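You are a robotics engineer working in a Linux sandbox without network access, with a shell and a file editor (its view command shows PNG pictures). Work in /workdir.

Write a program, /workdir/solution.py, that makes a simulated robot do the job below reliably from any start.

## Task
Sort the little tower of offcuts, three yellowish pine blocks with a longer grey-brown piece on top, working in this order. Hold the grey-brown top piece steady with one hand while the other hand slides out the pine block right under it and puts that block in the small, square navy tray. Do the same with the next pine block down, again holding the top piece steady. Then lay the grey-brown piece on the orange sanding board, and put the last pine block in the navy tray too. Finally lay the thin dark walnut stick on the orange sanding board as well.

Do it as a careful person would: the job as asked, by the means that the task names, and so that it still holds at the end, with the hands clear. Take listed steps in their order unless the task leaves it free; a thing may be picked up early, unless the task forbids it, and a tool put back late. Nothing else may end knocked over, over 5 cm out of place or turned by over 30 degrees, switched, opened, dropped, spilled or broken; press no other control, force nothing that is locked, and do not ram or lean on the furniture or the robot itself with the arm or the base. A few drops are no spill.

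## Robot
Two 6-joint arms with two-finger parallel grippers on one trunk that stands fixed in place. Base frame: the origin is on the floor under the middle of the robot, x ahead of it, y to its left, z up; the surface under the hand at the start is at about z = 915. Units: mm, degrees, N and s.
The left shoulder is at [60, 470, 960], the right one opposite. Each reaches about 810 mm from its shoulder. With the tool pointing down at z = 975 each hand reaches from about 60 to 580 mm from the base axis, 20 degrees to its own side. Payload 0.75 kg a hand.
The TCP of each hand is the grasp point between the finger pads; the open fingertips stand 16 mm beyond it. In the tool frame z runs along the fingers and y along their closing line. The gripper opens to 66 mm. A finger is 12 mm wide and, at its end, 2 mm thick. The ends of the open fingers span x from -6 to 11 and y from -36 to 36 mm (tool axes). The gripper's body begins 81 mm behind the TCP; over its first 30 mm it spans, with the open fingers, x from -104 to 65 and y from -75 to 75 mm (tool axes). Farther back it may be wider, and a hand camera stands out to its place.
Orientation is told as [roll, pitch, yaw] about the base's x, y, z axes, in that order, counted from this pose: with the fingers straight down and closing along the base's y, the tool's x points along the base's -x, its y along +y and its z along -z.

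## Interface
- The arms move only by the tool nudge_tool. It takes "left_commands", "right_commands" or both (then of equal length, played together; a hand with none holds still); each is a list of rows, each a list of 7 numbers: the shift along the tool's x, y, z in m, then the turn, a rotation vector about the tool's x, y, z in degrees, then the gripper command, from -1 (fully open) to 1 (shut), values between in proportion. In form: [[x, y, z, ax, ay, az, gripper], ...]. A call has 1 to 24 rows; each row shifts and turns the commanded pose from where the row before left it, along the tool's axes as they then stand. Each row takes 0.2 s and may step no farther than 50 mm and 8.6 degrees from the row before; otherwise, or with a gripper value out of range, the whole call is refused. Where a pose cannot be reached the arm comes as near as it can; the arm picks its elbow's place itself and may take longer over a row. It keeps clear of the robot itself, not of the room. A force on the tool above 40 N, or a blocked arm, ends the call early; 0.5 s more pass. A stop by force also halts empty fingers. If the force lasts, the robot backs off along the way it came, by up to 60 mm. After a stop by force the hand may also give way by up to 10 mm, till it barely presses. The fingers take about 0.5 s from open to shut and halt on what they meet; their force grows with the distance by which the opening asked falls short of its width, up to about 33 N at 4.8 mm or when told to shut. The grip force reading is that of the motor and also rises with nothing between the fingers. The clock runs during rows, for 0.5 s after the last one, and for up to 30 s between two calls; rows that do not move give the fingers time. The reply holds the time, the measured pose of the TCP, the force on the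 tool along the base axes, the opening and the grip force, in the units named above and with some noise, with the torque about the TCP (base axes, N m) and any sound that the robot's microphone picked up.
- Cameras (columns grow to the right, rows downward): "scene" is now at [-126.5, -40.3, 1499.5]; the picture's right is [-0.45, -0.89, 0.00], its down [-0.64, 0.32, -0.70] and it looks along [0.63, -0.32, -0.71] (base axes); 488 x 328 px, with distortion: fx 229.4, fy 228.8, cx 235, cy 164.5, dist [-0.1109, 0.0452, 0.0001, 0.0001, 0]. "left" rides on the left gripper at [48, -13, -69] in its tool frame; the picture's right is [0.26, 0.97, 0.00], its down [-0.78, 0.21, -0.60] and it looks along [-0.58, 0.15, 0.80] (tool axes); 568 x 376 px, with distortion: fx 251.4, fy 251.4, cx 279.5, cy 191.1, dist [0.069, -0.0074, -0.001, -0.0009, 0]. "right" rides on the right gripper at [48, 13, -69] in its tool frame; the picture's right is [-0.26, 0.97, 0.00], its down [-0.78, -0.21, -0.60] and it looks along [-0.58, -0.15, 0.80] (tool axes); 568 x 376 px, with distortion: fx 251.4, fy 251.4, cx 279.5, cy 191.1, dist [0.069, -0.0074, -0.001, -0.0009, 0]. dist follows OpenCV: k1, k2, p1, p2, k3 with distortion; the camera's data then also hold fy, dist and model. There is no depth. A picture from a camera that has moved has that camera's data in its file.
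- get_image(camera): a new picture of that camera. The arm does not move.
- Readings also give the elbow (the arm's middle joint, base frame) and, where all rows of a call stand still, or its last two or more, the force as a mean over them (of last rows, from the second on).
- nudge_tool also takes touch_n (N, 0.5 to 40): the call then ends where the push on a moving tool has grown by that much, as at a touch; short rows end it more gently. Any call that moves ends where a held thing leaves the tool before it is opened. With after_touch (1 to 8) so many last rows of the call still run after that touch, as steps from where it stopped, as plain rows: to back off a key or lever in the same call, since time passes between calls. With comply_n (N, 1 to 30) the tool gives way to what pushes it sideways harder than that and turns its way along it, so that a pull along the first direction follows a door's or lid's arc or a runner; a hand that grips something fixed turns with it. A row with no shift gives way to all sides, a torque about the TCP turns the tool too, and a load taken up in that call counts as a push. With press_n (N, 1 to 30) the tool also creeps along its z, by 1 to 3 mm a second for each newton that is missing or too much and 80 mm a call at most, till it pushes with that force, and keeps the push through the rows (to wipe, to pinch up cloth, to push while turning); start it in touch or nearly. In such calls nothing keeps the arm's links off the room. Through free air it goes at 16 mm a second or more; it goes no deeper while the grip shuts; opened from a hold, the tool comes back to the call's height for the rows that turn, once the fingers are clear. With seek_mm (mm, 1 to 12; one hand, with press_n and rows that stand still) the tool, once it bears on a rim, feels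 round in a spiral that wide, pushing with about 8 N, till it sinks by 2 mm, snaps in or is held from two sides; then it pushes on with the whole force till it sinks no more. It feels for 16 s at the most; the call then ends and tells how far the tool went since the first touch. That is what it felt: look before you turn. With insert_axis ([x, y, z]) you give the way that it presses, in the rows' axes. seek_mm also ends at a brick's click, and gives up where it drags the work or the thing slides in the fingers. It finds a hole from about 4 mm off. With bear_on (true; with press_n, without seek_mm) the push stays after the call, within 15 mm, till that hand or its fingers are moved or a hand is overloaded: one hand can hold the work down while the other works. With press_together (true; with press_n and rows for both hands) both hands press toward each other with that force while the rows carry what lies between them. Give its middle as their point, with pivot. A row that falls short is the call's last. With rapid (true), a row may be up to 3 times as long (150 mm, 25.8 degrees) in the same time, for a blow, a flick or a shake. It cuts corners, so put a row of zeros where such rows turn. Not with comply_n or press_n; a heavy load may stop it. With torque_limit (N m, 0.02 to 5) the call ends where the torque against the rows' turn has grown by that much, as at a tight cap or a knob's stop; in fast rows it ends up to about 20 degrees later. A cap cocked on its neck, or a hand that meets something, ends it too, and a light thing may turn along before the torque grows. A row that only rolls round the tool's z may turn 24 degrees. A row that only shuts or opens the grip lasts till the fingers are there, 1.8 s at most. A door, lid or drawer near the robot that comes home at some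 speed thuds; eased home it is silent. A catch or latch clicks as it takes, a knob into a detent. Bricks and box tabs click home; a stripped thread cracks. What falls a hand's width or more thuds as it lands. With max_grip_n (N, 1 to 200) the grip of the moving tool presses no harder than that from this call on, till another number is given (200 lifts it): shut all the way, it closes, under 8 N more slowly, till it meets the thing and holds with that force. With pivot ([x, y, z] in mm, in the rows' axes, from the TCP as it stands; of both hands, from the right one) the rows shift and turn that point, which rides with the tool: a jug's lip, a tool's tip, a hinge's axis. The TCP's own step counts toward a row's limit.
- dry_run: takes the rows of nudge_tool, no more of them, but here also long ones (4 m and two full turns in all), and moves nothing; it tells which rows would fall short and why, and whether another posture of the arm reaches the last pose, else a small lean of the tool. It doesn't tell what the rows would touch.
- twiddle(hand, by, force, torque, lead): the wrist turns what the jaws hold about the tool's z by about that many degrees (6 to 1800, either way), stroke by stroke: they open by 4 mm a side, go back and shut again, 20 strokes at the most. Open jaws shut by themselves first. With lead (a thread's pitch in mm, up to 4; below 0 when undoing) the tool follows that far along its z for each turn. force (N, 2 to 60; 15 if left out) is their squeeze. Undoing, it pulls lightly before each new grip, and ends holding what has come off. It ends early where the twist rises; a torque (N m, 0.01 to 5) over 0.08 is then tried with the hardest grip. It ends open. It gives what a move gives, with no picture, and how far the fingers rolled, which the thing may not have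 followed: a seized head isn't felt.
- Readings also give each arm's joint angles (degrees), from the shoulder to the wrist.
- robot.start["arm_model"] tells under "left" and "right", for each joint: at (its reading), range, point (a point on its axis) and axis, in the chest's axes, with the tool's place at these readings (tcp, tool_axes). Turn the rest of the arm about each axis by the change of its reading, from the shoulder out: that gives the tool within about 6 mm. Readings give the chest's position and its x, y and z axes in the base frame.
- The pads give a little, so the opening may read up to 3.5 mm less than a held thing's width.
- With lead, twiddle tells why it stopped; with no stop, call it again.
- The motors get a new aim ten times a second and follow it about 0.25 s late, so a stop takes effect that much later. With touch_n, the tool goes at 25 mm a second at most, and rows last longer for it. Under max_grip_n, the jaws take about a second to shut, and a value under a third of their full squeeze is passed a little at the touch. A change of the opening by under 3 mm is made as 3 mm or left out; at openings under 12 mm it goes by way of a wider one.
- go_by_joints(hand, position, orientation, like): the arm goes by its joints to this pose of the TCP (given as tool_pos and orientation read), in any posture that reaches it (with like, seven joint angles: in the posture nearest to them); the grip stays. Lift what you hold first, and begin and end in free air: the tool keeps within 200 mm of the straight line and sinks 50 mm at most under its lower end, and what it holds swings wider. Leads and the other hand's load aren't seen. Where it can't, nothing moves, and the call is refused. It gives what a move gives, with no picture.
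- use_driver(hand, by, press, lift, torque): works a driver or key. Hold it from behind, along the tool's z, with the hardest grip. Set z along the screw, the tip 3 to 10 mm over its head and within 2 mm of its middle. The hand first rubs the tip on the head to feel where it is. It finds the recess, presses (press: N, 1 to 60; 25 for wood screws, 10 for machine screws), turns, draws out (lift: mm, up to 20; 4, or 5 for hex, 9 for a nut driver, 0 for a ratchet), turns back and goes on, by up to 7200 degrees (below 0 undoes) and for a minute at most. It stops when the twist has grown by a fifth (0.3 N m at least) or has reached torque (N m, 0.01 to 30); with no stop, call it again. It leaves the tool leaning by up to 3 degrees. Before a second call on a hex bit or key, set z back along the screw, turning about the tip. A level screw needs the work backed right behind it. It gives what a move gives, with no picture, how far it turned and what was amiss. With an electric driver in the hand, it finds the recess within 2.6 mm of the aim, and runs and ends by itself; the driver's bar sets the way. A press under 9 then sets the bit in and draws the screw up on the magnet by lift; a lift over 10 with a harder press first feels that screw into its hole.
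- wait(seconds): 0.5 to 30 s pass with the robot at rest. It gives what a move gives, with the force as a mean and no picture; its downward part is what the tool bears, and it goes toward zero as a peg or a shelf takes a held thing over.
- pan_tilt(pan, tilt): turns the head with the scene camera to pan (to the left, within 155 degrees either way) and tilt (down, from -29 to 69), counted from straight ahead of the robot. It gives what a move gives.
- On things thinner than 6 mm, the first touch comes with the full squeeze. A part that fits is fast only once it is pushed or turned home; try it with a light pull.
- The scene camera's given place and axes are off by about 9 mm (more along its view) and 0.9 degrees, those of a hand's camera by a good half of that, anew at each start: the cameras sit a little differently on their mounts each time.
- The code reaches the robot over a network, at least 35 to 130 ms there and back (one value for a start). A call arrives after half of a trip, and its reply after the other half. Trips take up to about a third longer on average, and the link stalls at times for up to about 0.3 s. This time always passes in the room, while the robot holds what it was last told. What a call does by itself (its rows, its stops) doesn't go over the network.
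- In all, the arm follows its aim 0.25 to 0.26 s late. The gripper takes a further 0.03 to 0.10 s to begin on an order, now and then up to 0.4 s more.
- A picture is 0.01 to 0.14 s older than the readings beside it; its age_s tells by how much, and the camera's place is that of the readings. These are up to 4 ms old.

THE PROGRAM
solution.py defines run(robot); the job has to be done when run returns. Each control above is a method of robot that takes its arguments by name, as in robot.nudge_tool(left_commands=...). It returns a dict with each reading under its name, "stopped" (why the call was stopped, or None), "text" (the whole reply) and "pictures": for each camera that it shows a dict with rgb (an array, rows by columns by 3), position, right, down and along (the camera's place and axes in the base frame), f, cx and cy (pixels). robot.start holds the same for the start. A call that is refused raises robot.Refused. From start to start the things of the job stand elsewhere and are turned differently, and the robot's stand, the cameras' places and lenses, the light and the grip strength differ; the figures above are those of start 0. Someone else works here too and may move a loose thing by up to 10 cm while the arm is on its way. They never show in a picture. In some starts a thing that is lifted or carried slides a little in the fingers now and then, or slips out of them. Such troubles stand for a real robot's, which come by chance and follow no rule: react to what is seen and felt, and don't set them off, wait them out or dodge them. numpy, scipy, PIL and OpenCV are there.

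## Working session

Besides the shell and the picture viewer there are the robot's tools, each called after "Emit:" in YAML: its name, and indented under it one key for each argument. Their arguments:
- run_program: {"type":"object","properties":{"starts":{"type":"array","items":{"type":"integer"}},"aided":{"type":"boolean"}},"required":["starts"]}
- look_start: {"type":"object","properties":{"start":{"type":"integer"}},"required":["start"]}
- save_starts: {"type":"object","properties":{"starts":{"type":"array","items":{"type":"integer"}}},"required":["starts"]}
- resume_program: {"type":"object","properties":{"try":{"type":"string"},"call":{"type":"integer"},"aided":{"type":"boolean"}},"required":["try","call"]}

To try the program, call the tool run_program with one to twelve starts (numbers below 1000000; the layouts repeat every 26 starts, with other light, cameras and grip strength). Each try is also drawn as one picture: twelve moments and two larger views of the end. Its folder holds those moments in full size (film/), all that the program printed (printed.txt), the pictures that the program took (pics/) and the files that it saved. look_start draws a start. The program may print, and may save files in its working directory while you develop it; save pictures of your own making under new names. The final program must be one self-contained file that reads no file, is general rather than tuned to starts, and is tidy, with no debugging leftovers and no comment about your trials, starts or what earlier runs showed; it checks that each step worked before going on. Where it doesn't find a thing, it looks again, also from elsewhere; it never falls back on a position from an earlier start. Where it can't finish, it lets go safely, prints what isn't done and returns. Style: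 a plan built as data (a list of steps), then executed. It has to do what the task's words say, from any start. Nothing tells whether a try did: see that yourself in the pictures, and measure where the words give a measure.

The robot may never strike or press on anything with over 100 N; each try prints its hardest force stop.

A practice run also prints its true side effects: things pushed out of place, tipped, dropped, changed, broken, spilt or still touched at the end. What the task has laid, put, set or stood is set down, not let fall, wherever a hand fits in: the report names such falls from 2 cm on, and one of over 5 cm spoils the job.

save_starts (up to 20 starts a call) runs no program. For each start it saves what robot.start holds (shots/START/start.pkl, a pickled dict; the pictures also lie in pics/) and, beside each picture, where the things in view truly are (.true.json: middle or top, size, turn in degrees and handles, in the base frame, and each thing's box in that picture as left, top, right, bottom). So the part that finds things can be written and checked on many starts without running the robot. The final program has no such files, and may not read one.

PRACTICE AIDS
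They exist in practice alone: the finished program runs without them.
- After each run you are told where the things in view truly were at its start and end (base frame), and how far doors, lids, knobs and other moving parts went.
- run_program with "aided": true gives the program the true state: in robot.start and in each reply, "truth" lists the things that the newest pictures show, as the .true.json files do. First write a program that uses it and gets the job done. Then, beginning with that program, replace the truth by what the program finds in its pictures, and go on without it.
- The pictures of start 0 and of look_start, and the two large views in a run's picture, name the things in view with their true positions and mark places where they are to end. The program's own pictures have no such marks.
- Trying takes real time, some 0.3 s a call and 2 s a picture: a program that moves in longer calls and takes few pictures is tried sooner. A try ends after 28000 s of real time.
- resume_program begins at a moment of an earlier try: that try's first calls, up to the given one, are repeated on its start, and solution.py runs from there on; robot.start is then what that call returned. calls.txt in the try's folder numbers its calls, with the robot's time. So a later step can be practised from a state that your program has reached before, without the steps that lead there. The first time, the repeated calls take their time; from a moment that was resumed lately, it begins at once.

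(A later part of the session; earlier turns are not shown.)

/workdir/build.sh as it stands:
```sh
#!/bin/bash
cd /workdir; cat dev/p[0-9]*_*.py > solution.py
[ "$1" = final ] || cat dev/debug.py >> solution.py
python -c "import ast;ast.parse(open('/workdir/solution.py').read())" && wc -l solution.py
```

```bash
cd /workdir/dev; ls -la; wc -l p*_*.py debug.py; cat build.sh; cat p1_*.py p2_*.py
```

```text
total 172
drwxr-xr-x 2 agent agent  4096 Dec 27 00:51 .
drwxr-xr-x 8 agent agent  4096 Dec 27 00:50 ..
-rw-r--r-- 1 agent agent  1776 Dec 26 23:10 base0.py
-rw-r--r-- 1 agent agent  7583 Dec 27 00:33 debug.py
-rw-r--r-- 1 agent agent   932 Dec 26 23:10 e1.py
-rw-r--r-- 1 agent agent  1634 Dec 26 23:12 e2.py
-rw-r--r-- 1 agent agent  2052 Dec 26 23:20 e3.py
-rw-r--r-- 1 agent agent  1009 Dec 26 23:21 e4.py
-rw-r--r-- 1 agent agent  1297 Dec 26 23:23 e5.py
-rw-r--r-- 1 agent agent  1402 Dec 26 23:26 e6.py
-rw-r--r-- 1 agent agent   289 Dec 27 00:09 ed.py
-rw-r--r-- 1 agent agent  1054 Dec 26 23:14 kin.py
-rw-r--r-- 1 agent agent 17355 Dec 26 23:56 layouts.pkl
-rw-r--r-- 1 agent agent  1628 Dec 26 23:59 ld.py
-rw-r--r-- 1 agent agent  2429 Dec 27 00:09 p1_geom.py
-rw-r--r-- 1 agent agent 10105 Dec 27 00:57 p2_arm.py
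-rw-r--r-- 1 agent agent  7388 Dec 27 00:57 p3_shapes.py
-rw-r--r-- 1 agent agent 18957 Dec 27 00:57 p4_view.py
-rw-r--r-- 1 agent agent  8177 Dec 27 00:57 p5_hand.py
-rw-r--r-- 1 agent agent 11885 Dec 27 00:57 p6_world.py
-rw-r--r-- 1 agent agent  6918 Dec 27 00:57 p7_plan.py
-rw-r--r-- 1 agent agent  9615 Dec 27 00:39 p8_job.py
-rw-r--r-- 1 agent agent  1682 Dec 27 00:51 replay.py
-rw-r--r-- 1 agent agent   559 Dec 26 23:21 sheet.py
-rw-r--r-- 1 agent agent  1124 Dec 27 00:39 t_survey.py
  100 p1_geom.py
  216 p2_arm.py
  159 p3_shapes.py
  345 p4_view.py
  195 p5_hand.py
  217 p6_world.py
  122 p7_plan.py
  219 p8_job.py
  129 debug.py
 1702 total
import copy
import functools
import itertools

import cv2
import numpy as np
from scipy.spatial import ConvexHull
from scipy.spatial.transform import Rotation

# ------------------------------------------------------------------ geometry
# Poses are 4 x 4 matrices in the base frame; lengths in mm, angles in degrees.

BENCH = 915.0


def turn(axes, *angles):
    """Turns about the named axes, each about its axis as the turns before have left it."""
    R = np.eye(3)
    for axis, angle in zip(axes, np.radians(angles)):
        i, j = {"x": (1, 2), "y": (2, 0), "z": (0, 1)}[axis]
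        step, c, s = np.eye(3), np.cos(angle), np.sin(angle)
        step[i, i], step[i, j], step[j, i], step[j, j] = c, -s, s, c
        R = R @ step
    return R


def pose(position=(0, 0, 0), axes=None):
    T = np.eye(4)
    T[:3, 3] = position
    if axes is not None:
        T[:3, :3] = axes
    return T


def flat_pose(x, y, z, yaw):
    return pose((x, y, z), turn("z", yaw))


def tool_axes(heading, dip):
    """Axes of a tool that points along `heading`, `dip` below level, closing level."""
    return turn("zy", heading, 90 + dip)


def inverse(T):
    return pose(-T[:3, :3].T @ T[:3, 3], T[:3, :3].T)


def apply(T, points):
    return np.asarray(points, float) @ T[:3, :3].T + T[:3, 3]


def shifted(T, by):
    return pose(T[:3, 3] + by, T[:3, :3])


def rotvec(R):
    return Rotation.from_matrix(R).as_rotvec(degrees=True)


def from_rotvec(v):
    return Rotation.from_rotvec(v, degrees=True).as_matrix()


def gap(A, B):
    """Distance and angle between two poses."""
    return (np.linalg.norm(A[:3, 3] - B[:3, 3]),
            np.linalg.norm(rotvec(A[:3, :3].T @ B[:3, :3])))


def between(A, B, t):
    R = A[:3, :3] @ from_rotvec(t * rotvec(A[:3, :3].T @ B[:3, :3]))
    return pose(A[:3, 3] + t * (B[:3, 3] - A[:3, 3]), R)


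def yaw_of(T):
    return np.degrees(np.arctan2(T[1, 0], T[0, 0]))


def tilt_of(T):
    return np.degrees(np.arccos(np.clip(T[2, 2], -1, 1)))


def ahead(T):
    """The level direction in which a tool points."""
    way = np.array([T[1, 1], -T[0, 1], 0])
    return way / np.linalg.norm(way)


def backed(T, back, up, leftward=0):
    x, y, _ = ahead(T)
    return shifted(T, [-back * x - leftward * y, -back * y + leftward * x, up])


def wrap(degrees, period=360.0):
    return (degrees + period / 2) % period - period / 2


class Trouble(Exception):
    """A step did not work out."""


# ---------------------------------------------------------------------- arms

UPPER_ARM, FOREARM, HAND = np.hypot(300, 60), 300.0, 200.0
ELBOW_SET = np.degrees(np.arctan2(60, 300))
JOINT_LOW = np.array([-170, -100, 2, -170, 8, -168.0])
JOINT_HIGH = np.array([170, 67, 172, 170, 123, 168.0])
JOINT_SCATTER = np.array([0.06, 0.12, 0.13, 0.18, 0.08, 0.15])
STRETCHED, FULL_STRETCH = 540, 599
FULL_OPENING = 66.0
TOOL_DOWN = np.diag([-1, 1, -1.0])


class Link:
    """The robot, and the newest readings that it gave."""

    def __init__(self, robot):
        self.robot, self.readings, self.arms = robot, robot.start, []

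    def do(self, control, **arguments):
        """Runs a control that moves the robot; returns why it stopped early, or None."""
        try:
            self.readings = getattr(self.robot, control)(**arguments)
        except self.robot.Refused as refusal:
            return str(refusal)
        return self.readings["stopped"] or next((key for key in self.readings if "out of reach" in key), None)

    def check_grips(self):
        for arm in self.arms:
            if arm.emptied:
                raise Trouble(f"the {arm.held.name} has slipped from the {arm.side} hand")

    def picture(self, camera):
        return self.robot.get_image(camera=camera)["pictures"][camera]


class Arm:
    """One arm, steered so that its read pose arrives where it is wanted.

    Each joint sticks until its aim is a dead band away, so every aim is given
    that much lead in the direction in which the joint has to go.
    """

    def __init__(self, link, side):
        self.link, self.side = link, side
        self.shoulder = np.array([60.0, 470.0 if side == "left" else -470.0, 960.0])
        self.aim, self.grip, self.held = None, -1.0, None
        self.learned = np.zeros((2, 6))
        self.way = np.zeros(6)
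        link.arms.append(self)

    @property
    def read(self):
        angles = self.link.readings[self.side + "_orientation"]
        return pose(self.link.readings[self.side + "_tool_pos"], turn("zyx", *angles[::-1]) @ TOOL_DOWN)

    @property
    def width(self):
        return self.link.readings[self.side + "_width"]

    @property
    def emptied(self):
        return self.held is not None and not -5 < self.width - self.held.size[1] < 4

    def forward(self, q):
        elbow = self.shoulder + turn("zy", q[0], q[1] + ELBOW_SET)[:, 2] * UPPER_ARM
        fore = turn("zy", q[0], q[1] + q[2])
        axes = fore @ turn("zyz", *q[3:])
        return pose(elbow + fore[:, 2] * FOREARM + axes[:, 2] * HAND, axes)

    def stretch(self, T):
        """How far the wrist is from the shoulder at this pose."""
        return np.linalg.norm(T[:3, 3] - T[:3, 2] * HAND - self.shoulder)

    def joints(self, T, reach=UPPER_ARM + FOREARM):
        """The joint angles for a pose; where that is out of reach, the wrist stays behind."""
        wrist = T[:3, 3] - T[:3, 2] * HAND - self.shoulder
        out = np.hypot(wrist[0], wrist[1])
        bend = np.arccos(np.clip((min(self.stretch(T), reach) ** 2 - UPPER_ARM ** 2 - FOREARM ** 2)
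                                 / (2 * UPPER_ARM * FOREARM), -1, 1))
        lean = np.arctan2(out, wrist[2]) - np.arctan2(FOREARM * np.sin(bend), UPPER_ARM + FOREARM * np.cos(bend))
        swing, lean, bend = np.degrees([np.arctan2(wrist[1], wrist[0]), lean, bend])
        M = turn("zy", swing, lean + bend).T @ T[:3, :3]
        wrist_joints = np.degrees([np.arctan2(M[1, 2], M[0, 2]), np.arccos(np.clip(M[2, 2], -1, 1)),
                                   np.arctan2(M[2, 1], -M[2, 0])])
        return np.array([swing, lean - ELBOW_SET, bend + ELBOW_SET, *wrist_joints])

    def nearest(self, T):
        return np.clip(self.joints(T, FULL_STRETCH), JOINT_LOW, JOINT_HIGH)

    def spare(self, T):
        """How far the nearest joint is from its limit at this pose."""
        q = self.joints(T, FULL_STRETCH)
        return min((q - JOINT_LOW).min(), (JOINT_HIGH - q).min())

    def leads(self, q):
        """How far the aim must lead each joint to move it backward and forward."""
        T = self.forward(q)
        out = np.linalg.norm((T[:3, 3] - T[:3, 2] * HAND / 2 - self.shoulder)[:2])
        weight = np.array([-T[1, 2], T[0, 2], 0]) @ turn("zyz", q[0], q[1] + q[2], q[3])
        middle = np.array([0, 0.17 - out / 322, -0.35, -0.45 * weight[2], -0.35 * weight[1], 0])
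        half = np.array([0.15, 0.24 + out / 570, 0.48, 0.25, 0.28, 0.25])
        return self.learned + [middle - half, middle + half]

    def anchor(self):
        """Sets a known aim, where the arm stands; rows only tell how the aim is to change."""
        q = self.joints(self.read)
        aim = self.forward(q + self.leads(q).mean(axis=0))
        angles = Rotation.from_matrix(aim[:3, :3] @ TOOL_DOWN).as_euler("xyz", degrees=True)
        why = self.link.do("go_by_joints", hand=self.side, position=aim[:3, 3].tolist(), orientation=angles.tolist(),
                           like=list(self.link.readings[self.side + "_joint angles"]))
        self.aim = self.read if why else aim

    def send(self, aims, rests):
        """Plays the aims as rows; returns why the arm stopped early, or None."""
        if self.aim is None:
            self.anchor()
        rows = []
        for aim in aims:
            distance, angle = gap(self.aim, aim)
            parts = int(max(distance / 48, angle / 8.3)) + 1
            for step in [between(self.aim, aim, (k + 1) / parts) for k in range(parts)]:
                change = inverse(self.aim) @ step
                rows.append([*(change[:3, 3] / 1000), *rotvec(change[:3, :3]), self.grip])
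                self.aim = step
        rows += [[0, 0, 0, 0, 0, 0, self.grip]] * rests
        for first in range(0, len(rows), 24):
            batch = [[float(value) for value in row] for row in rows[first:first + 24]]
            why = self.link.do("nudge_tool", **{self.side + "_commands": batch})
            if why:
                self.aim = None
                return why

    def follow(self, path, caution=0.0, rests=1, free=True, tries=3):
        """Runs along a list of joint positions and, in free air, learns from where it ends.

        A stretched arm can mistake its own friction for a force; then it goes on at half the pace.
        """
        start = self.joints(self.read)
        way, aims = np.zeros(6), []
        for before, q in zip([start] + path, path):
            way = np.clip(way + (q - before) / 0.04, -1, 1)
            back, forth = self.leads(q)
            share = way * np.where(way * self.way > 0.9, 1, 1 - caution)
            aims.append(self.forward(q + (forth + back) / 2 + share * (forth - back) / 2))
        why = self.send(aims, rests)
        self.link.check_grips()
        end = self.joints(self.read)
        if why:
            if "force" not in why or self.stretch(self.read) < STRETCHED - 30 or tries == 1:
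                raise Trouble(f"the {self.side} arm was stopped ({why})")
            rest = path[np.linalg.norm(path - end, axis=1).argmin():]
            halves = [q for before, after in zip([end] + rest, rest) for q in ((before + after) / 2, after)]
            return self.follow(halves, caution, rests, free, tries - 1)
        surprise = self.joints(self.aim) - end - self.leads(end)
        for j in np.flatnonzero((np.abs(way) > 0.9) & free):
            side = int(way[j] > 0)
            if abs(end[j] - start[j]) > 0.12:
                change = np.clip(surprise[side, j], -0.6, 0.6)
                self.learned[side, j] += 0.55 * change
                self.learned[1 - side, j] += 0.15 * change
            elif surprise[side, j] * way[j] > 0:
                self.learned[side, j] += min(abs(surprise[side, j]), 0.3) * way[j]
        self.learned = np.clip(self.learned, -0.9, 0.9)
        self.way = way

    def line(self, goal, step=15.0, free=True):
        """Moves the tool straight to `goal`, about `step` mm a row."""
        distance, angle = gap(self.read, goal)
        count = int(max(distance, 4 * angle) / step) + 2
        self.follow([self.nearest(between(self.read, goal, t)) for t in eased(count)], free=free)

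    def trim(self, goal, slack):
        """One small correction, by those joints that are likeliest to improve things."""
        now = self.joints(self.read)
        here = self.forward(now)

        def miss(T):
            return np.r_[(T[:3, 3] - here[:3, 3]) / [1, 1, slack], 0.6 * rotvec(T[:3, :3] @ here[:3, :3].T)]

        J = np.column_stack([miss(self.forward(now + 0.1 * e)) * 10 for e in np.eye(6)])
        scatter = (np.linalg.norm(J, axis=0) * JOINT_SCATTER) ** 2
        options = []
        for used in map(np.array, itertools.product([False, True], repeat=6)):
            if used.any():
                change = np.zeros(6)
                change[used] = np.linalg.lstsq(J[:, used], miss(goal), rcond=None)[0]
                options.append((np.sum((J @ change - miss(goal)) ** 2) + scatter[used].sum(), change))
        change = min(options, key=lambda option: option[0])[1]
        self.follow([now + change / 2, now + change], caution=0.25)

    def settle(self, goal, within, slack):
        """Moves straight to `goal`, corrects until the tool is there, and rests. Height has `slack` times the play."""
        goal = self.forward(self.nearest(goal))
        for _ in range(6):
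            distance, angle = np.linalg.norm((self.read - goal)[:3, 3] / [1, 1, slack]), gap(self.read, goal)[1]
            if distance < within and angle < 1.2 * within:
                break
            if distance > 5 or angle > 2.5:
                self.line(goal, 8)
            else:
                self.trim(goal, slack)
        self.relax()

    def relax(self):
        """Takes the lead off the joints, so that the arm neither pushes nor creeps on."""
        self.follow([self.joints(self.read)])

    def fingers(self, opening):
        self.grip = float(np.clip(1 - 2 * opening / FULL_OPENING, -1, 1))
        if self.send([], rests=3):
            self.send([], rests=3)


def eased(count):
    return (1 - np.cos(np.pi * np.arange(1, count + 1) / count)) / 2cat: build.sh: No such file or directory
```

```bash
cd /workdir/dev; cat p3_*.py p4_*.py
```

```text
# -------------------------------------------------------------------- shapes


class Shape:
    """A convex solid, given by points on it. A crease is its two ends and the normals of its two faces."""

    def __init__(self, points, creases=()):
        hull = ConvexHull(points)
        self.points, self.creases = hull.points[hull.vertices], creases
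        self.planes = np.unique(np.round(hull.equations, 5), axis=0)
        ends = hull.points[hull.simplices[:, [[1, 2], [2, 0], [0, 1]]]]
        winding = np.cross(ends[:, 0, 1] - ends[:, 0, 0], ends[:, 1, 1] - ends[:, 1, 0])
        clockwise = (winding * hull.equations[:, :3]).sum(axis=1) < 0
        self.edges = np.where(clockwise[:, None, None, None], ends, ends[:, :, ::-1]).reshape(-1, 2, 3)
        self.near_face, self.far_face = np.repeat(hull.equations, 3, axis=0), hull.equations[hull.neighbors.ravel()]

    def skin(self, spacing):
        """Points spread over its edges and faces."""
        return np.vstack([np.linspace(a, b, int(np.linalg.norm(a - b) / spacing) + 2)
                          for a, b in self.edges if tuple(a) < tuple(b)])

    def outline(self, eye):
        """Which of its edges bound it, as seen from the eye."""
        return (self.near_face @ [*eye, 1] > 0) & (self.far_face @ [*eye, 1] <= 0)

    def clearance(self, points):
        """About how far outside the points lie; negative inside."""
        return (points @ self.planes[:, :3].T + self.planes[:, 3]).max(axis=-1)

    def hides(self, eye, points, grow=0.0):
        """Whether the solid stands between the eye and each point."""
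        start = self.planes[:, :3] @ eye + self.planes[:, 3] - grow
        slope = (points - eye) @ self.planes[:, :3].T
        cut = -start / np.where(np.abs(slope) < 1e-9, 1e-9, slope)
        enter = np.where(slope < 0, cut, 0).max(axis=1)
        return enter < np.where(slope >= 0, cut, 1).min(axis=1)


class TrayShape(Shape):
    """The open tray. Seen at a glancing angle its walls mirror the bench, and show no outline."""

    FLOOR, RIM = -24.5, 27.5

    def __init__(self):
        super().__init__(np.vstack([self.ring(112, 103, 5, -self.RIM), self.ring(137, 127, 14, self.RIM - 4),
                                    self.ring(136, 126, 14, self.RIM)]),
                         creases_round(np.array([63, 58, self.RIM]), 9))

    def outline(self, eye):
        sight = eye - self.edges[:, 0]
        squarely = (self.near_face[:, :3] * sight).sum(axis=1) > 0.4 * np.linalg.norm(sight, axis=1)
        on_rim = self.edges[..., 2] > 0
        return super().outline(eye) & (on_rim.all(axis=1) | (~on_rim.any(axis=1) & squarely))

    @staticmethod
    def ring(length, width, radius, z):
        angles = np.radians(np.arange(0, 91, 30))
        corner = [length / 2 - radius, width / 2 - radius] + radius * np.c_[np.cos(angles), np.sin(angles)]
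        return np.array([[sx * x, sy * y, z] for sx in (-1, 1) for sy in (-1, 1) for x, y in corner])

    def within(self, points):
        """How far inside the walls the points lie."""
        rise = np.clip((points[..., 2:] - self.FLOOR) / (self.RIM - self.FLOOR), 0, 1)
        beyond = np.abs(points[..., :2]) - ([53, 48] + 9 * rise - 8)
        return 8 - np.linalg.norm(np.maximum(beyond, 0), axis=-1) - np.minimum(beyond.max(axis=-1), 0)

    def room(self, points):
        """The clearance of points that reach in from above."""
        return np.maximum(self.within(points), points[..., 2] - self.RIM)

    def hides(self, eye, points, grow=0.0):
        share = (self.RIM - eye[2]) / np.minimum(points[:, 2:] - eye[2], -1e-6)
        open_to_view = (self.within(eye + share * (points - eye)) > 2) & (self.within(points) > -5)
        return super().hides(eye, points, grow) & ~(open_to_view & (points[:, 2] > self.FLOOR - 5))


def box(low, high):
    return Shape(np.array(list(itertools.product(*zip(low, high))), float))


def creases_round(corner, inset=0):
    """The four creases round a level rectangle with this corner, each ending `inset` short."""
    x, y, z = np.eye(3)
    return [((side + z) * corner + np.outer([1, -1], run * (corner - inset)), np.array([side, z]))
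            for side, run in ((x, y), (-x, y), (y, x), (-y, x))]


def block(size, bevel=0.8):
    """A box with eased edges."""
    signs, half = np.array(list(itertools.product([-1, 1], repeat=3))), np.array(size) / 2
    return Shape(np.vstack([signs * (half - bevel * (1 - e)) for e in np.eye(3)]), creases_round(half - bevel / 2))


class Thing:
    """A thing of the job, with its length along the x of its pose.

    It lies on the bench, or else it goes along with the `host` that it lies on or the `holder` that has it.
    """

    def __init__(self, name, colour, size, shape=None, end_colour=None):
        self.name, self.colour, self.end_colour = name, colour, end_colour or colour
        self.size, self.shape = np.array(size, float), shape or block(size)
        self.rest, self.host, self.holder, self.fallen = None, None, None, False

    def roll_over(self):
        """From now on it is taken to lie on its other long face."""
        self.size = self.size[[0, 2, 1]]
        self.shape = block(self.size)

    def spread(self, shift, yaw):
        """The spread of its pose. Only what has fallen can be tilted or at an unknown height."""
        return np.array([shift, shift, 7 * self.fallen, 7 * self.fallen, 8 * self.fallen, yaw])

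    @property
    def pose(self):
        if self.holder:
            return self.holder.here @ self.rest
        return self.host.pose @ self.rest if self.host else self.rest

    def put_at(self, T, host=None):
        self.rest, self.host, self.holder = inverse(host.pose) @ T if host else T, host, None

    @property
    def place(self):
        return self.pose[:3, 3]

    @property
    def top(self):
        return apply(self.pose, self.shape.points)[:, 2].max()

    def covers(self, point):
        return np.all(np.abs(apply(inverse(self.pose), point)[:2]) < self.size[:2] / 2)


# A finger in the tool's frame, with y counted outward from half the opening.
TIP_LOW, TIP_HIGH, TIP_OUTER = np.array([[8.3, 0, 16], [-1.4, 0, 16], [7.9, 2.3, 16]])
ROOT_HIGH, ROOT_OUTER, KNEE = np.array([[-26, 7.2, -42], [18.9, 28.7, -42], [18.6, 6.5, -38]])
FINGER_BLADE = np.array([TIP_LOW, TIP_HIGH, TIP_OUTER, [-1.4, 2.3, 16], ROOT_HIGH, ROOT_OUTER, KNEE,
                         [-26, 28.7, -42]])
FINGER_ROOT = np.array([[x, y, z] for y in (6.5, 31) for x, z in
                        [(18.6, -38), (27, -47), (27, -58), (17, -81), (-26, -81), (-32, -60), (-26, -42)]])

# The hand's camera as it is meant to sit, and the rails, bracket and wrist behind the fingers.
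LEFT_MOUNT = pose([47.8, -12.8, -69.2], Rotation.from_matrix(
    [[0.256, -0.7757, -0.5769], [0.9667, 0.2056, 0.1525], [0, -0.5967, 0.8025]]).as_matrix())
MOUNTS = {"left": LEFT_MOUNT, "right": np.diag([1, -1, 1, 1.0]) @ LEFT_MOUNT @ np.diag([-1, 1, 1, 1.0])}
CAMERA_CASE = box((-9, -9, -17), (9, 9, 0))
HAND_BODY = [box((-28, -75, -108), (24, 75, -81)), box((-104, -25, -135), (-28, 25, -81)),
             box((-32, -32, -220), (32, 32, -108))]


def on_finger(points, side, opening):
    return (np.asarray(points) + [0, opening / 2, 0]) * [1, side, 1]


def finger_shapes(opening):
    return [Shape(on_finger(part, side, opening))
            for side in (-1, 1) for part in (FINGER_BLADE, FINGER_ROOT)]

# -------------------------------------------------------------------- vision

# Colours as logarithms against the bench's: brightness, red over green and green over blue,
# the last two less the warmth that all shade has. Each is given as its middle and its spread;
# further pairs are how the thing's sides, ends or shaded parts can look, and count half.
COLOURS = {
    "pine": [((-0.8, 0.13, 0.58), (0.75, 0.13, 0.21))],
    "grey": [((-1.1, 0.03, 0.0), (0.50, 0.08, 0.10))],
    "orange": [((-0.3, 0.19, 0.13), (0.35, 0.065, 0.09)), ((-0.8, 0.1, 0.25), (0.35, 0.06, 0.07))],
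    "walnut": [((-1.3, 0.13, 0.03), (0.42, 0.08, 0.11)), ((-2.4, 0.22, 0.1), (0.4, 0.06, 0.12))],
    "sawn walnut": [((-1.6, -0.07, -0.15), (0.45, 0.08, 0.08))],
    "navy": [((-1.6, -0.2, -0.55), (0.55, 0.16, 0.25)), ((-1.0, -0.08, -0.2), (0.35, 0.07, 0.08))],
}
SHADE_WARMTH = np.array([0, 0.07, 0.07])


def moved(points, change, pivot):
    """The points under each of several changes (a turn about the pivot, then a shift)."""
    R = from_rotvec(change[:, 3:])
    return (points - pivot) @ R.transpose(0, 2, 1) + pivot + change[:, None, :3]


def as_pose(change):
    return pose(change[:3], from_rotvec(change[3:]))


def camera_pose(picture):
    axes = np.column_stack([picture["right"], picture["down"], picture["along"]])
    return pose(picture["position"], Rotation.from_matrix(axes).as_matrix())


def sample(image, pixels):
    at = np.float32(pixels.reshape(-1, pixels.shape[-2], 2))
    values = cv2.remap(image, at, None, cv2.INTER_LINEAR, borderMode=cv2.BORDER_REPLICATE)
    return values.reshape(pixels.shape[:-1] + image.shape[2:])


class View:
    """A picture, the place it was taken from, and the solids that ride in front of the lens."""

    def __init__(self, picture, eye, blockers=()):
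        self.eye, self.blockers = eye, list(blockers)
        self.focal = np.array([picture["f"], picture.get("fy", picture["f"])])
        self.centre = np.array([picture["cx"], picture["cy"]])
        self.dist = np.array(picture.get("dist", np.zeros(5)), float)
        self.rgb = cv2.GaussianBlur(picture["rgb"].astype(np.float32), (0, 0), 0.7)
        self.size = np.array(self.rgb.shape[1::-1])
        root = np.sqrt(self.rgb + 4)
        self.shade = root @ np.float32([[0.4, 1.0, 0.5], [0.45, -1.0, 0.5], [0.15, 0.0, -1.0]])
        self.likeness, self.bright = {}, None

    def displaced(self, by):
        other = copy.copy(self)
        other.eye, other.blockers = by @ self.eye, [(s, by @ T) for s, T in self.blockers]
        return other

    def balance(self, near, solids, tints):
        """Takes the bare bench round `near` as the measure for all colours; `tints` collects how it has looked."""
        grid = np.mgrid[-250:251:10, -250:251:10].reshape(2, -1).T + near[:2]
        points = np.c_[grid, np.full(len(grid), BENCH)]
        pixels = self.pixels(points[self.shows(points) & ~self.hidden(points, solids, 4)])
        colours = sample(self.rgb, pixels[None])[0] if len(pixels) > 30 else self.rgb.reshape(-1, 3)
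        colours = colours[colours.sum(axis=1) >= np.percentile(colours.sum(axis=1), 55)]
        hue = np.log(colours[:, 0] + 3) - np.log(colours[:, 2] + 3)
        bench = np.median(colours[np.abs(hue - np.percentile(hue, 62, method="nearest")) < 0.05], axis=0) + 3
        tints.append(bench / bench[1])
        red, green, blue = np.moveaxis(np.log((self.rgb + 3) / (bench[1] * np.median(tints, axis=0))), -1, 0)
        tone = np.stack([green, red - green, green - blue], axis=-1) + green[..., None] * SHADE_WARMTH
        for name, kinds in COLOURS.items():
            unlike = [(((tone - middle) / spread) ** 2).sum(axis=-1) for middle, spread in kinds]
            self.likeness[name] = np.float32(np.max([0.5 ** bool(k) / (1 + (u / 3.5) ** 2)
                                                     for k, u in enumerate(unlike)], axis=0))
        self.bright = np.float32(green > -0.45)
        return self

    def pixels(self, points):
        local = (points - self.eye[:3, 3]) @ self.eye[:3, :3]
        flat = np.clip(local[..., :2] / np.maximum(local[..., 2:], 1e-3), -1.8, 1.8)
        x, y = flat[..., 0], flat[..., 1]
        k1, k2, p1, p2, k3 = self.dist
        r2 = x * x + y * y
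        radial = 1 + r2 * (k1 + r2 * (k2 + r2 * k3))
        bent = np.stack([x * radial + 2 * p1 * x * y + p2 * (r2 + 2 * x * x),
                         y * radial + p1 * (r2 + 2 * y * y) + 2 * p2 * x * y], axis=-1)
        return bent * self.focal + self.centre

    def hidden(self, points, solids, grow):
        out = np.zeros(len(points), bool)
        for shape, T in solids:
            back = inverse(T)
            out |= shape.hides(apply(back, self.eye[:3, 3]), apply(back, points), grow)
        return out

    def shows(self, points):
        pixels = self.pixels(points)
        inside = np.all((pixels > 3) & (pixels < self.size - 4), axis=-1)
        return inside & ~self.hidden(points, self.blockers, 1.2)

    def along(self, lines, spacing):
        """Points on lines in space, evenly spread in the picture, and the lines' normals there."""
        depth = (lines - self.eye[:3, 3]) @ self.eye[:3, 2]
        lines, depth = lines[depth.max(axis=1) > 15], depth[depth.max(axis=1) > 15]
        cut = np.maximum(15 - depth, 0) / (np.ptp(depth, axis=1, keepdims=True) + 1e-9)
        lines, depth = lines + cut[..., None] * (lines[:, ::-1] - lines), np.maximum(depth, 15)
        flat = ((lines - self.eye[:3, 3]) @ self.eye[:3, :2]) / depth[..., None]
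        counts = np.minimum(np.linalg.norm(flat[:, 1] - flat[:, 0], axis=1) * self.focal[0] / spacing + 0.3, 400).astype(int)
        t = np.concatenate([[]] + [(np.arange(count) + 0.5) / count for count in counts if count])[:, None]
        lines, depth = np.repeat(lines, counts, axis=0), np.repeat(depth, counts, axis=0)
        way = lines[:, 1] - lines[:, 0]
        points = lines[:, 0] + way * t * depth[:, :1] / (t * depth[:, :1] + (1 - t) * depth[:, 1:])
        step = self.pixels(points + 0.002 * way) - self.pixels(points)
        return points, step[:, ::-1] * [1, -1] / (np.linalg.norm(step, axis=1, keepdims=True) + 1e-9)

    def lines(self, shape, T):
        """The lines of a solid's outline, and the creases round its top that face the camera."""
        eye = apply(inverse(T), self.eye[:3, 3])
        least = max(0.12, 4.5 * np.linalg.norm(eye) / (np.ptp(shape.points[:, 2]) * self.focal[0]))
        creases = [ends for ends, faces in shape.creases
                   if (faces @ (eye - ends[0])).min() > least * np.linalg.norm(eye - ends[0])]
        return apply(T, shape.edges[shape.outline(eye)]), apply(T, np.reshape(creases, (-1, 2, 3)))

    def edges(self, pixels, normals, span):
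        """How far along each normal the nearest strong edge lies, and how strong it is."""
        t = np.arange(-span - 1.5, span + 1.6, 0.5)
        line = pixels[:, None] + t[:, None] * normals[:, None]
        across = normals[:, None, ::-1] * [1, -1]
        profile = sum(sample(self.shade, line + k * across) for k in (-1.2, 0, 1.2)) / 3
        strength = np.linalg.norm(profile[:, 4:] - profile[:, :-4], axis=-1)
        t = t[2:-2]
        peak = (strength[:, 1:-1] >= strength[:, :-2]) & (strength[:, 1:-1] >= strength[:, 2:])
        merit = np.tanh(strength[:, 1:-1] / 1.5) * peak * np.exp(-0.5 * (t[1:-1] / span) ** 2)
        best = merit.argmax(axis=1) + 1
        before, at, after = (strength[np.arange(len(best)), best + k] for k in (-1, 0, 1))
        offset = t[best] + 0.25 * np.clip((after - before) / (2 * at - before - after + 1e-6), -1, 1)
        return offset, at * (merit.max(axis=1) > 0)


class Sketch:
    """Points on the edges that some things would show in a view, if they lay at given poses."""

    def __init__(self, view, poses, others, spacing):
        self.view, self.things = view, list(poses)
        placed = {**others, **poses}
        extent = np.ptp(view.pixels(np.vstack([apply(T, thing.shape.points) for thing, T in poses.items()])), axis=0)
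        spacing = np.clip(np.linalg.norm(extent) / 15, 1.5, spacing)
        parts = [self.trace(thing, placed, crease, lines, spacing) for thing in poses
                 for crease, lines in enumerate(view.lines(thing.shape, poses[thing]))]
        self.points, self.normals, self.breadth, self.owner, self.inner, self.outer = \
            map(np.concatenate, zip(*parts))

    def trace(self, thing, placed, crease, lines, spacing):
        """The visible points of some lines, with the colours expected to either side."""
        view, eye = self.view, self.view.eye[:3, 3]
        points, normals = view.along(lines, spacing)
        seen = view.shows(points)
        inner = np.full(len(points), thing.colour, object)
        outer = inner.copy() if crease else np.full(len(points), "", object)
        along = apply(inverse(placed[thing]), np.vstack([points, eye]))[:, 0] / (thing.size[0] / 2)
        if not crease and abs(along[-1]) > 1.15:
            inner[along[:-1] * np.sign(along[-1]) > 0.975] = thing.end_colour
        for other in sorted(placed, key=lambda other: placed[other][2, 3]):
            if other is not thing:
                solid = [(other.shape, placed[other])]
                seen &= ~view.hidden(points, solid, 0.8 * crease)
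                if not crease:
                    outer[view.hidden(3 * points - 2 * eye, solid, 0.6)] = other.colour
        seen &= bool(crease) | (inner != outer)
        breadth = thing.size.min() * view.focal[0] / np.linalg.norm(points - eye, axis=1)
        owner = np.full(len(points), self.things.index(thing))
        return [part[seen] for part in (points, normals, breadth, owner, inner, outer)]

    def likeness(self, colours, pixels):
        out = np.zeros(pixels.shape[:-1])
        for colour in set(colours) - {""}:
            out[..., colours == colour] = sample(self.view.likeness[colour], pixels[..., colours == colour, :])
        return out

    def step(self, blur):
        return self.normals * np.clip(0.45 * self.breadth, 1.3, blur)[:, None]

    def merit(self, pixels, blur):
        """How well each set of pixels for the points matches the picture, to within `blur`."""
        inside, outside = pixels - self.step(blur), pixels + self.step(blur)
        contrast = sample(self.view.shade, outside) - sample(self.view.shade, inside)
        edge = np.tanh(np.linalg.norm(contrast, axis=-1) / 2.5)
        own = self.likeness(self.inner, inside)
        known = np.sqrt(own * self.likeness(self.outer, outside)) * np.where(self.inner == self.outer, edge, 1.4)
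        return np.where(self.outer == "", own * (0.4 + edge) - 0.4 * self.likeness(self.inner, outside),
                        known).mean(axis=-1)

    def footing(self, pixels):
        """How far the things are surrounded by something as bright as the bench."""
        around = sample(self.view.bright, pixels + 5 * self.normals)[..., self.outer == ""]
        return 0.25 + 0.75 * around.sum(axis=-1) / max(around.shape[-1], 1)


def snap(view, project, normals, units, spans):
    """Refines some errors, in units of their spread, until the points that `project` gives lie on edges.

    Returns them, their covariance, and a figure from 0 to 1 for each point: how well it sits on an edge.
    """
    unit = np.eye(len(units))
    for span in spans:
        pixels = project(np.vstack([units, units + 0.01 * unit]))
        offset, strength = view.edges(pixels[0], normals, span)
        J = ((pixels[1:] - pixels[0]) * normals).sum(axis=-1).T / 0.01
        trust = np.clip(strength - 0.25, 0, 1.0) * min(0.6, 45 / len(normals)) / max(1, span / 2) ** 2
        step = np.zeros(len(units))
        for scale in (span / 2, span / 3, span / 4):
            weight = trust / (1 + ((offset - J @ step) / scale) ** 2)
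            covariance = np.linalg.inv(J.T @ (weight[:, None] * J) + unit)
            step = covariance @ (J.T @ (weight * offset) - units)
        units = units + step
    return units, covariance, np.clip(strength / 0.5 - 0.4, 0, 1) * np.exp(-0.5 * ((offset - J @ step) / 1.1) ** 2)


class Fit:
    """Matches groups of things to a picture; `others` may stand in the way. Both give each thing's pose.

    The `change` that it finds is three shifts and three turns for the camera, about `pivot`, and the same
    for each group, along its first thing's own axes. A `doubt` is the covariance that the change may have.
    """

    def __init__(self, view, pivot, groups, others):
        self.view, self.pivot, self.groups, self.others = view, pivot, groups, others
        self.frames = [next(iter(group.values())) for group in groups]
        self.change = np.zeros(6 + 6 * len(groups))
        self.quality, self.shown = (dict.fromkeys(self.poses, 0) for _ in range(2))
        self.overall = self.merit = self.standing = 0.0
        self.doubt_left = None

    @property
    def camera_move(self):
        return pose(self.pivot) @ inverse(as_pose(-self.change[:6])) @ pose(-self.pivot)

    @property
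    def poses(self):
        return {thing: frame @ as_pose(change) @ inverse(frame) @ T
                for group, frame, change in zip(self.groups, self.frames, self.change[6:].reshape(-1, 6))
                for thing, T in group.items()}

    def sketch(self, spacing):
        """The sketch as things stand, and a function that gives its pixels for other changes."""
        sketch = Sketch(self.view.displaced(self.camera_move), self.poses, self.others, spacing)
        parts = []
        for group, frame, change in zip(self.groups, self.frames, self.change[6:].reshape(-1, 6)):
            mine = np.isin(sketch.owner, [sketch.things.index(thing) for thing in group])
            parts.append((frame, apply(inverse(frame @ as_pose(change)), sketch.points[mine])))

        def project(changes):
            points = np.hstack([apply(frame, moved(local, changes[:, 6 * k + 6:6 * k + 12], 0))
                                for k, (frame, local) in enumerate(parts)])
            return self.view.pixels(moved(points, -changes[:, :6], self.pivot))

        return sketch, project

    @staticmethod
    def root(doubt):
        variances, directions = np.linalg.eigh(doubt)
        return directions[:, variances > 1e-6] * np.sqrt(variances[variances > 1e-6])

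    def explore(self, doubt):
        """Narrows a cloud of guesses, round by round, until they agree to within a few pixels."""
        random, root = np.random.default_rng(0), self.root(doubt)
        middle, cloud = np.zeros(root.shape[1]), np.eye(root.shape[1])
        for _ in range(8):
            sketch, project = self.sketch(7)
            if len(sketch.points) < 8:
                break
            units = middle + random.standard_normal((1200, len(middle))) @ np.linalg.cholesky(cloud).T
            pixels = project(units @ root.T)
            scatter = (pixels * sketch.normals).sum(axis=-1).std(axis=0).mean()
            merit = sketch.merit(pixels, np.clip(0.7 * scatter, 2, 12)) - 0.004 * (units ** 2).sum(axis=1)
            best = units[np.argsort(-merit)[:40]]
            middle, cloud = best.mean(axis=0), 1.3 * np.cov(best.T) + 0.03 ** 2 * np.eye(len(middle))
            self.change = root @ middle
            if scatter < 2:
                break
        return self

    def polish(self, doubt):
        """Snaps to the edges and notes how well they fit: `overall` forgives creases that do not show,
        and `standing`, for comparing fits, also counts the colours and how likely the change is."""
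        root = self.root(doubt)
        units = np.linalg.lstsq(root, self.change, rcond=None)[0]
        self.overall = self.merit = self.standing = 0.0
        for spans in ((5, 3), (2, 2)):
            sketch, project = self.sketch(3.5)
            if len(sketch.points) < 8:
                return self
            units, covariance, sits = snap(self.view, lambda u: project(u @ root.T), sketch.normals, units, spans)
            self.change = root @ units
        pixels = project(self.change[None])
        sits *= np.clip(2.5 * sketch.likeness(sketch.inner, pixels - sketch.step(3.5))[0], 0, 1)
        self.merit = sketch.merit(pixels, 2.5)[0] * sketch.footing(pixels)[0]
        weight = np.where(sketch.inner == sketch.outer, 0.2 + 0.8 * sits, 1)
        for owner, thing in enumerate(sketch.things):
            mine = weight * (sketch.owner == owner)
            self.shown[thing], self.quality[thing] = np.count_nonzero(mine), mine @ sits / max(mine.sum(), 1)
        self.overall = np.average(sits, weights=weight)
        self.standing = sits.mean() + 0.3 * self.merit - 0.004 * units @ units
        self.doubt_left = root @ covariance @ root.T
        return self

    def run(self, doubt):
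        return self.explore(doubt).polish(doubt)


def search(view, layout, others, near, radius):
    """Likely places, the best first, for things that stand flat together within `radius` of `near`.

    The layout gives their poses as they would stand over the origin; the first one's colour leads the way.
    """
    lead = next(iter(layout))
    grid = np.mgrid[-radius:radius + 1:5, -radius:radius + 1:5].reshape(2, -1).T
    grid = grid[np.linalg.norm(grid, axis=1) <= radius] + near[:2]
    grid = np.c_[grid, np.full(len(grid), layout[lead][2, 3])]
    grid = grid[view.shows(grid)]
    if len(grid) == 0:
        return []
    breadth = lead.size[1:].mean() * view.focal[0] / np.linalg.norm(grid.mean(axis=0) - view.eye[:3, 3])
    colour, around, ground = (sample(cv2.GaussianBlur(image, (0, 0), blur * breadth), view.pixels(grid)[None])[0]
                              for image, blur in ((view.likeness[lead.colour], 0.25), (view.likeness[lead.colour], 1),
                                                  (view.bright, 1.5)))
    promise = (colour - 0.8 * around) * (colour > 0.3) * np.clip(4 * ground - 0.8, 0, 1)
    reach = 0.3 * lead.size[0]
    shifts = np.mgrid[-reach:reach:17j, -reach:reach:17j, 0:1].reshape(3, -1).T
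    found = []
    while promise.max() > 0.05 and len(found) < 16:
        seed = grid[promise.argmax()] * [1, 1, 0]
        promise[np.linalg.norm((grid - seed)[:, :2], axis=1) < 1.3 * reach] = 0
        tries = []
        for yaw in range(0, 180, 10):
            at = flat_pose(*seed, yaw)
            sketch = Sketch(view, {thing: at @ T for thing, T in layout.items()}, others, 8)
            if len(sketch.points) >= 10:
                pixels = view.pixels(sketch.points + shifts[:, None])
                merit = sketch.merit(pixels, max(2, breadth / 6)) * sketch.footing(pixels)
                tries.append((merit.max(), shifted(at, shifts[merit.argmax()])))
        tries.sort(key=lambda entry: -entry[0])
        found += tries[:1] + [entry for entry in tries
                              if abs(wrap(yaw_of(entry[1]) - yaw_of(tries[0][1]), 180)) > 55][:1]
    found = sorted((entry for entry in found if entry[0] > 0.2), key=lambda entry: -entry[0])
    return [at for _, at in found]
```

```bash
cd /workdir/dev; cat p5_*.py
```

```text
# --------------------------------------------------------------------- hands


def find_mount(picture, side, opening):
    """Where a hand's camera really sits, from its own fingertips; and how well they were seen."""
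    nominal = MOUNTS[side]
    view, points, normals = View(picture, nominal), [], []
    for finger in (-1, 1):
        for start, end, share in ((TIP_LOW, TIP_HIGH, 1), (TIP_HIGH, ROOT_HIGH, 0.45),
                                  (TIP_OUTER, ROOT_OUTER, 0.45)):
            line, normal = view.along(on_finger([[start, start + (end - start) * share]], finger, opening), 3)
            outward = view.pixels(line) - view.pixels(on_finger([4, 4, 0], finger, opening))
            points.append(line[1:-1])
            normals.append((normal * np.sign((outward * normal).sum(axis=1, keepdims=True)))[1:-1])
    points, normals = np.vstack(points), np.vstack(normals)

    spread, lens = np.array([5, 5, 5, 0.4, 0.4, 0.4]), nominal[:3, 3]

    def project(units):
        return view.pixels(moved(points, units * spread, lens))

    shifts = np.mgrid[-15:15.1:1.25, -15:15.1:1.25, -12:12.1:4].reshape(3, -1).T
    guesses = np.c_[shifts, 0 * shifts] / spread
    pixels, light = project(guesses), view.shade[..., 0].copy()
    contrast = sample(light, pixels + 2.5 * normals) - sample(light, pixels - 2.5 * normals)
    best = guesses[np.tanh(contrast / 3).mean(axis=1).argmax()]
    units, _, sits = snap(view, project, normals, best, (5, 3, 2, 2))
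    return pose(lens) @ inverse(as_pose(units * spread)) @ pose(-lens) @ nominal, sits.mean()


@functools.lru_cache(maxsize=None)
def hand_parts(side, opening):
    """The solids of the fingers, and those of the rest of a hand, in the tool's frame."""
    return finger_shapes(opening), HAND_BODY + [Shape(apply(MOUNTS[side], CAMERA_CASE.points))]


@functools.lru_cache(maxsize=None)
def hand_skin(side, opening):
    return [np.vstack([shape.skin(spacing) for shape in shapes])
            for shapes, spacing in zip(hand_parts(side, opening), (7, 12))]


class Viewer:
    """Something with a camera, whose read pose is off by `flaws` that its pictures gradually reveal.

    SPREAD is how large they are likely to be. The last six shift and turn it, and come and go as it moves.
    """

    SPREAD = ()

    def __init__(self):
        self.flaws, self.last_posture, self.tints = np.zeros(len(self.SPREAD)), None, []

    @property
    def here(self):
        return self.pose_with(self.flaws)

    def sensitivity(self):
        """How each flaw shifts and turns it, along the base axes."""
        here = self.here
        others = [self.pose_with(self.flaws + 0.01 * e) for e in np.eye(len(self.flaws))]
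        return np.array([np.r_[(T - here)[:3, 3], rotvec(T[:3, :3] @ here[:3, :3].T)] for T in others]).T / 0.01

    def believe(self, T):
        change = inverse(self.here) @ T
        self.flaws[-6:] += np.r_[change[:3, 3], rotvec(change[:3, :3])]


class Head(Viewer):
    """The scene camera."""

    SPREAD = np.r_[8, 8, 12, [0.8] * 3, [1] * 3, [0.12] * 3]

    def __init__(self, link):
        super().__init__()
        self.link, self.side = link, "scene"
        self.read, self.posture, self.held = None, np.full(2, np.inf), None

    def pose_with(self, flaws):
        return self.read @ as_pose(flaws[:6] + flaws[6:])

    def turn_to(self, pan, tilt):
        if (self.posture != (pan, tilt)).any():
            self.link.do("pan_tilt", pan=pan, tilt=tilt)
            self.posture = np.array([pan, tilt])

    def view(self):
        picture = self.link.picture("scene")
        self.read = camera_pose(picture)
        return View(picture, self.here, [solid for hand in self.link.arms for solid in hand.solids()])


class Hand(Arm, Viewer):
    """An arm with its camera, steered by true poses.

    Its lasting flaws are an offset for each joint, the sag of shoulder and elbow, and the seat of the tool.
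    """

    SPREAD = np.r_[1.1, 0.7, 0.8, 2.2, 0.9, 2.8, [0.6] * 2, [1.5] * 3, [0.5] * 3, [1.3] * 3, [0.4] * 3]
    SAFE_HEIGHT = BENCH + 85

    def __init__(self, link, side):
        Arm.__init__(self, link, side)
        Viewer.__init__(self)
        self.mount, self.fallback = MOUNTS[side], None

    @property
    def posture(self):
        return self.joints(self.read)

    @property
    def in_hand(self):
        return self.held.rest

    def bends(self, q, flaws):
        upper, fore = np.sin(np.radians([q[1] + ELBOW_SET, q[1] + q[2]]))
        return flaws[:6] + np.r_[0, flaws[6:8] * [upper + 0.6 * fore - 0.9, fore - 0.9], 0, 0, 0]

    def pose_with(self, flaws):
        q = self.posture
        return self.forward(q + self.bends(q, flaws)) @ as_pose(flaws[8:14] + flaws[14:])

    def reading(self, T):
        q = self.joints(T @ inverse(as_pose(self.flaws[8:14] + self.flaws[14:])))
        return self.forward(q - self.bends(q - self.flaws[:6], self.flaws))

    def take(self, thing, T):
        """Notes that it holds a thing at about the pose T; the fingers have centred it and set it square."""
        seen = inverse(self.here) @ T
        along = seen[:3, 0] * [1, 0, 1] / np.linalg.norm(seen[::2, 0])
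        across = np.array([0, np.sign(seen[1, 1]), 0])
        thing.rest = pose(seen[:3, 3] * [1, 0, 1], np.column_stack([along, across, np.cross(along, across)]))
        self.held, thing.holder, thing.host, thing.fallen = thing, self, None, False

    def solids(self):
        here = self.here
        return [(shape, here) for shapes in hand_parts(self.side, round(self.width)) for shape in shapes]

    def view(self):
        blockers = [(shape, self.here) for shape in hand_parts(self.side, round(self.width))[0]]
        blockers += [(self.held.shape, self.held.pose)] if self.held else []
        return View(self.link.picture(self.side), self.here @ self.mount, blockers)

    def lowest(self, T):
        points = np.vstack(hand_skin(self.side, FULL_OPENING))
        if self.held:
            points = np.vstack([points, apply(self.in_hand, self.held.shape.points)])
        return apply(T, points)[:, 2].min()

    def raised(self, T):
        return backed(T, 0, max(0, self.SAFE_HEIGHT - self.lowest(T)))

    def move(self, T, step=15.0, free=True):
        self.line(self.reading(T), step, free)

    def arrive(self, T, within=1.0, slack=1.0):
        self.settle(self.reading(T), within, slack)

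    def travel(self, goal):
        """Goes to `goal` by the joints, above everything on the bench."""
        if gap(self.here, self.raised(self.here))[0] > 5:
            self.move(self.raised(self.here))
        over = self.raised(goal)
        start, end = self.joints(self.here), self.nearest(over)
        distance, angle = gap(self.here, over)
        count = int(max(distance / 22, angle / 5, np.abs(end - start).max() / 6)) + 2
        path = [self.raised(self.forward(start + t * (end - start))) for t in eased(count)]
        self.follow([self.nearest(self.reading(T)) for T in path])
        self.arrive(goal, 4, 2)

    def withdraw(self):
        """Draws the empty fingers back from whatever they are at."""
        if self.lowest(self.here) < self.SAFE_HEIGHT - 15:
            self.fingers(min(self.width + 9, FULL_OPENING))
            self.move(self.here @ pose((0, 0, -70)), 8, free=False)

    def touch_down(self, goal, beyond):
        """Lowers gently, aiming `beyond` past `goal`; returns how high above it the hand has come to rest."""
        self.move(backed(goal, 0, -beyond), 2.5, free=False)
        self.relax()
        return self.here[2, 3] - goal[2, 3]

    def calibrate(self, lookouts):
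        """Finds the camera's true place, trying the lookouts until one shows the fingertips well."""
        self.mount, best = find_mount(self.link.picture(self.side), self.side, self.width)
        for lookout in lookouts:
            if best > 0.88:
                break
            self.travel(lookout)
            mount, quality = find_mount(self.link.picture(self.side), self.side, self.width)
            if quality > best:
                self.mount, best = mount, quality
        if best < 0.6:
            raise Trouble(f"the {self.side} camera does not show its fingertips clearly")
```

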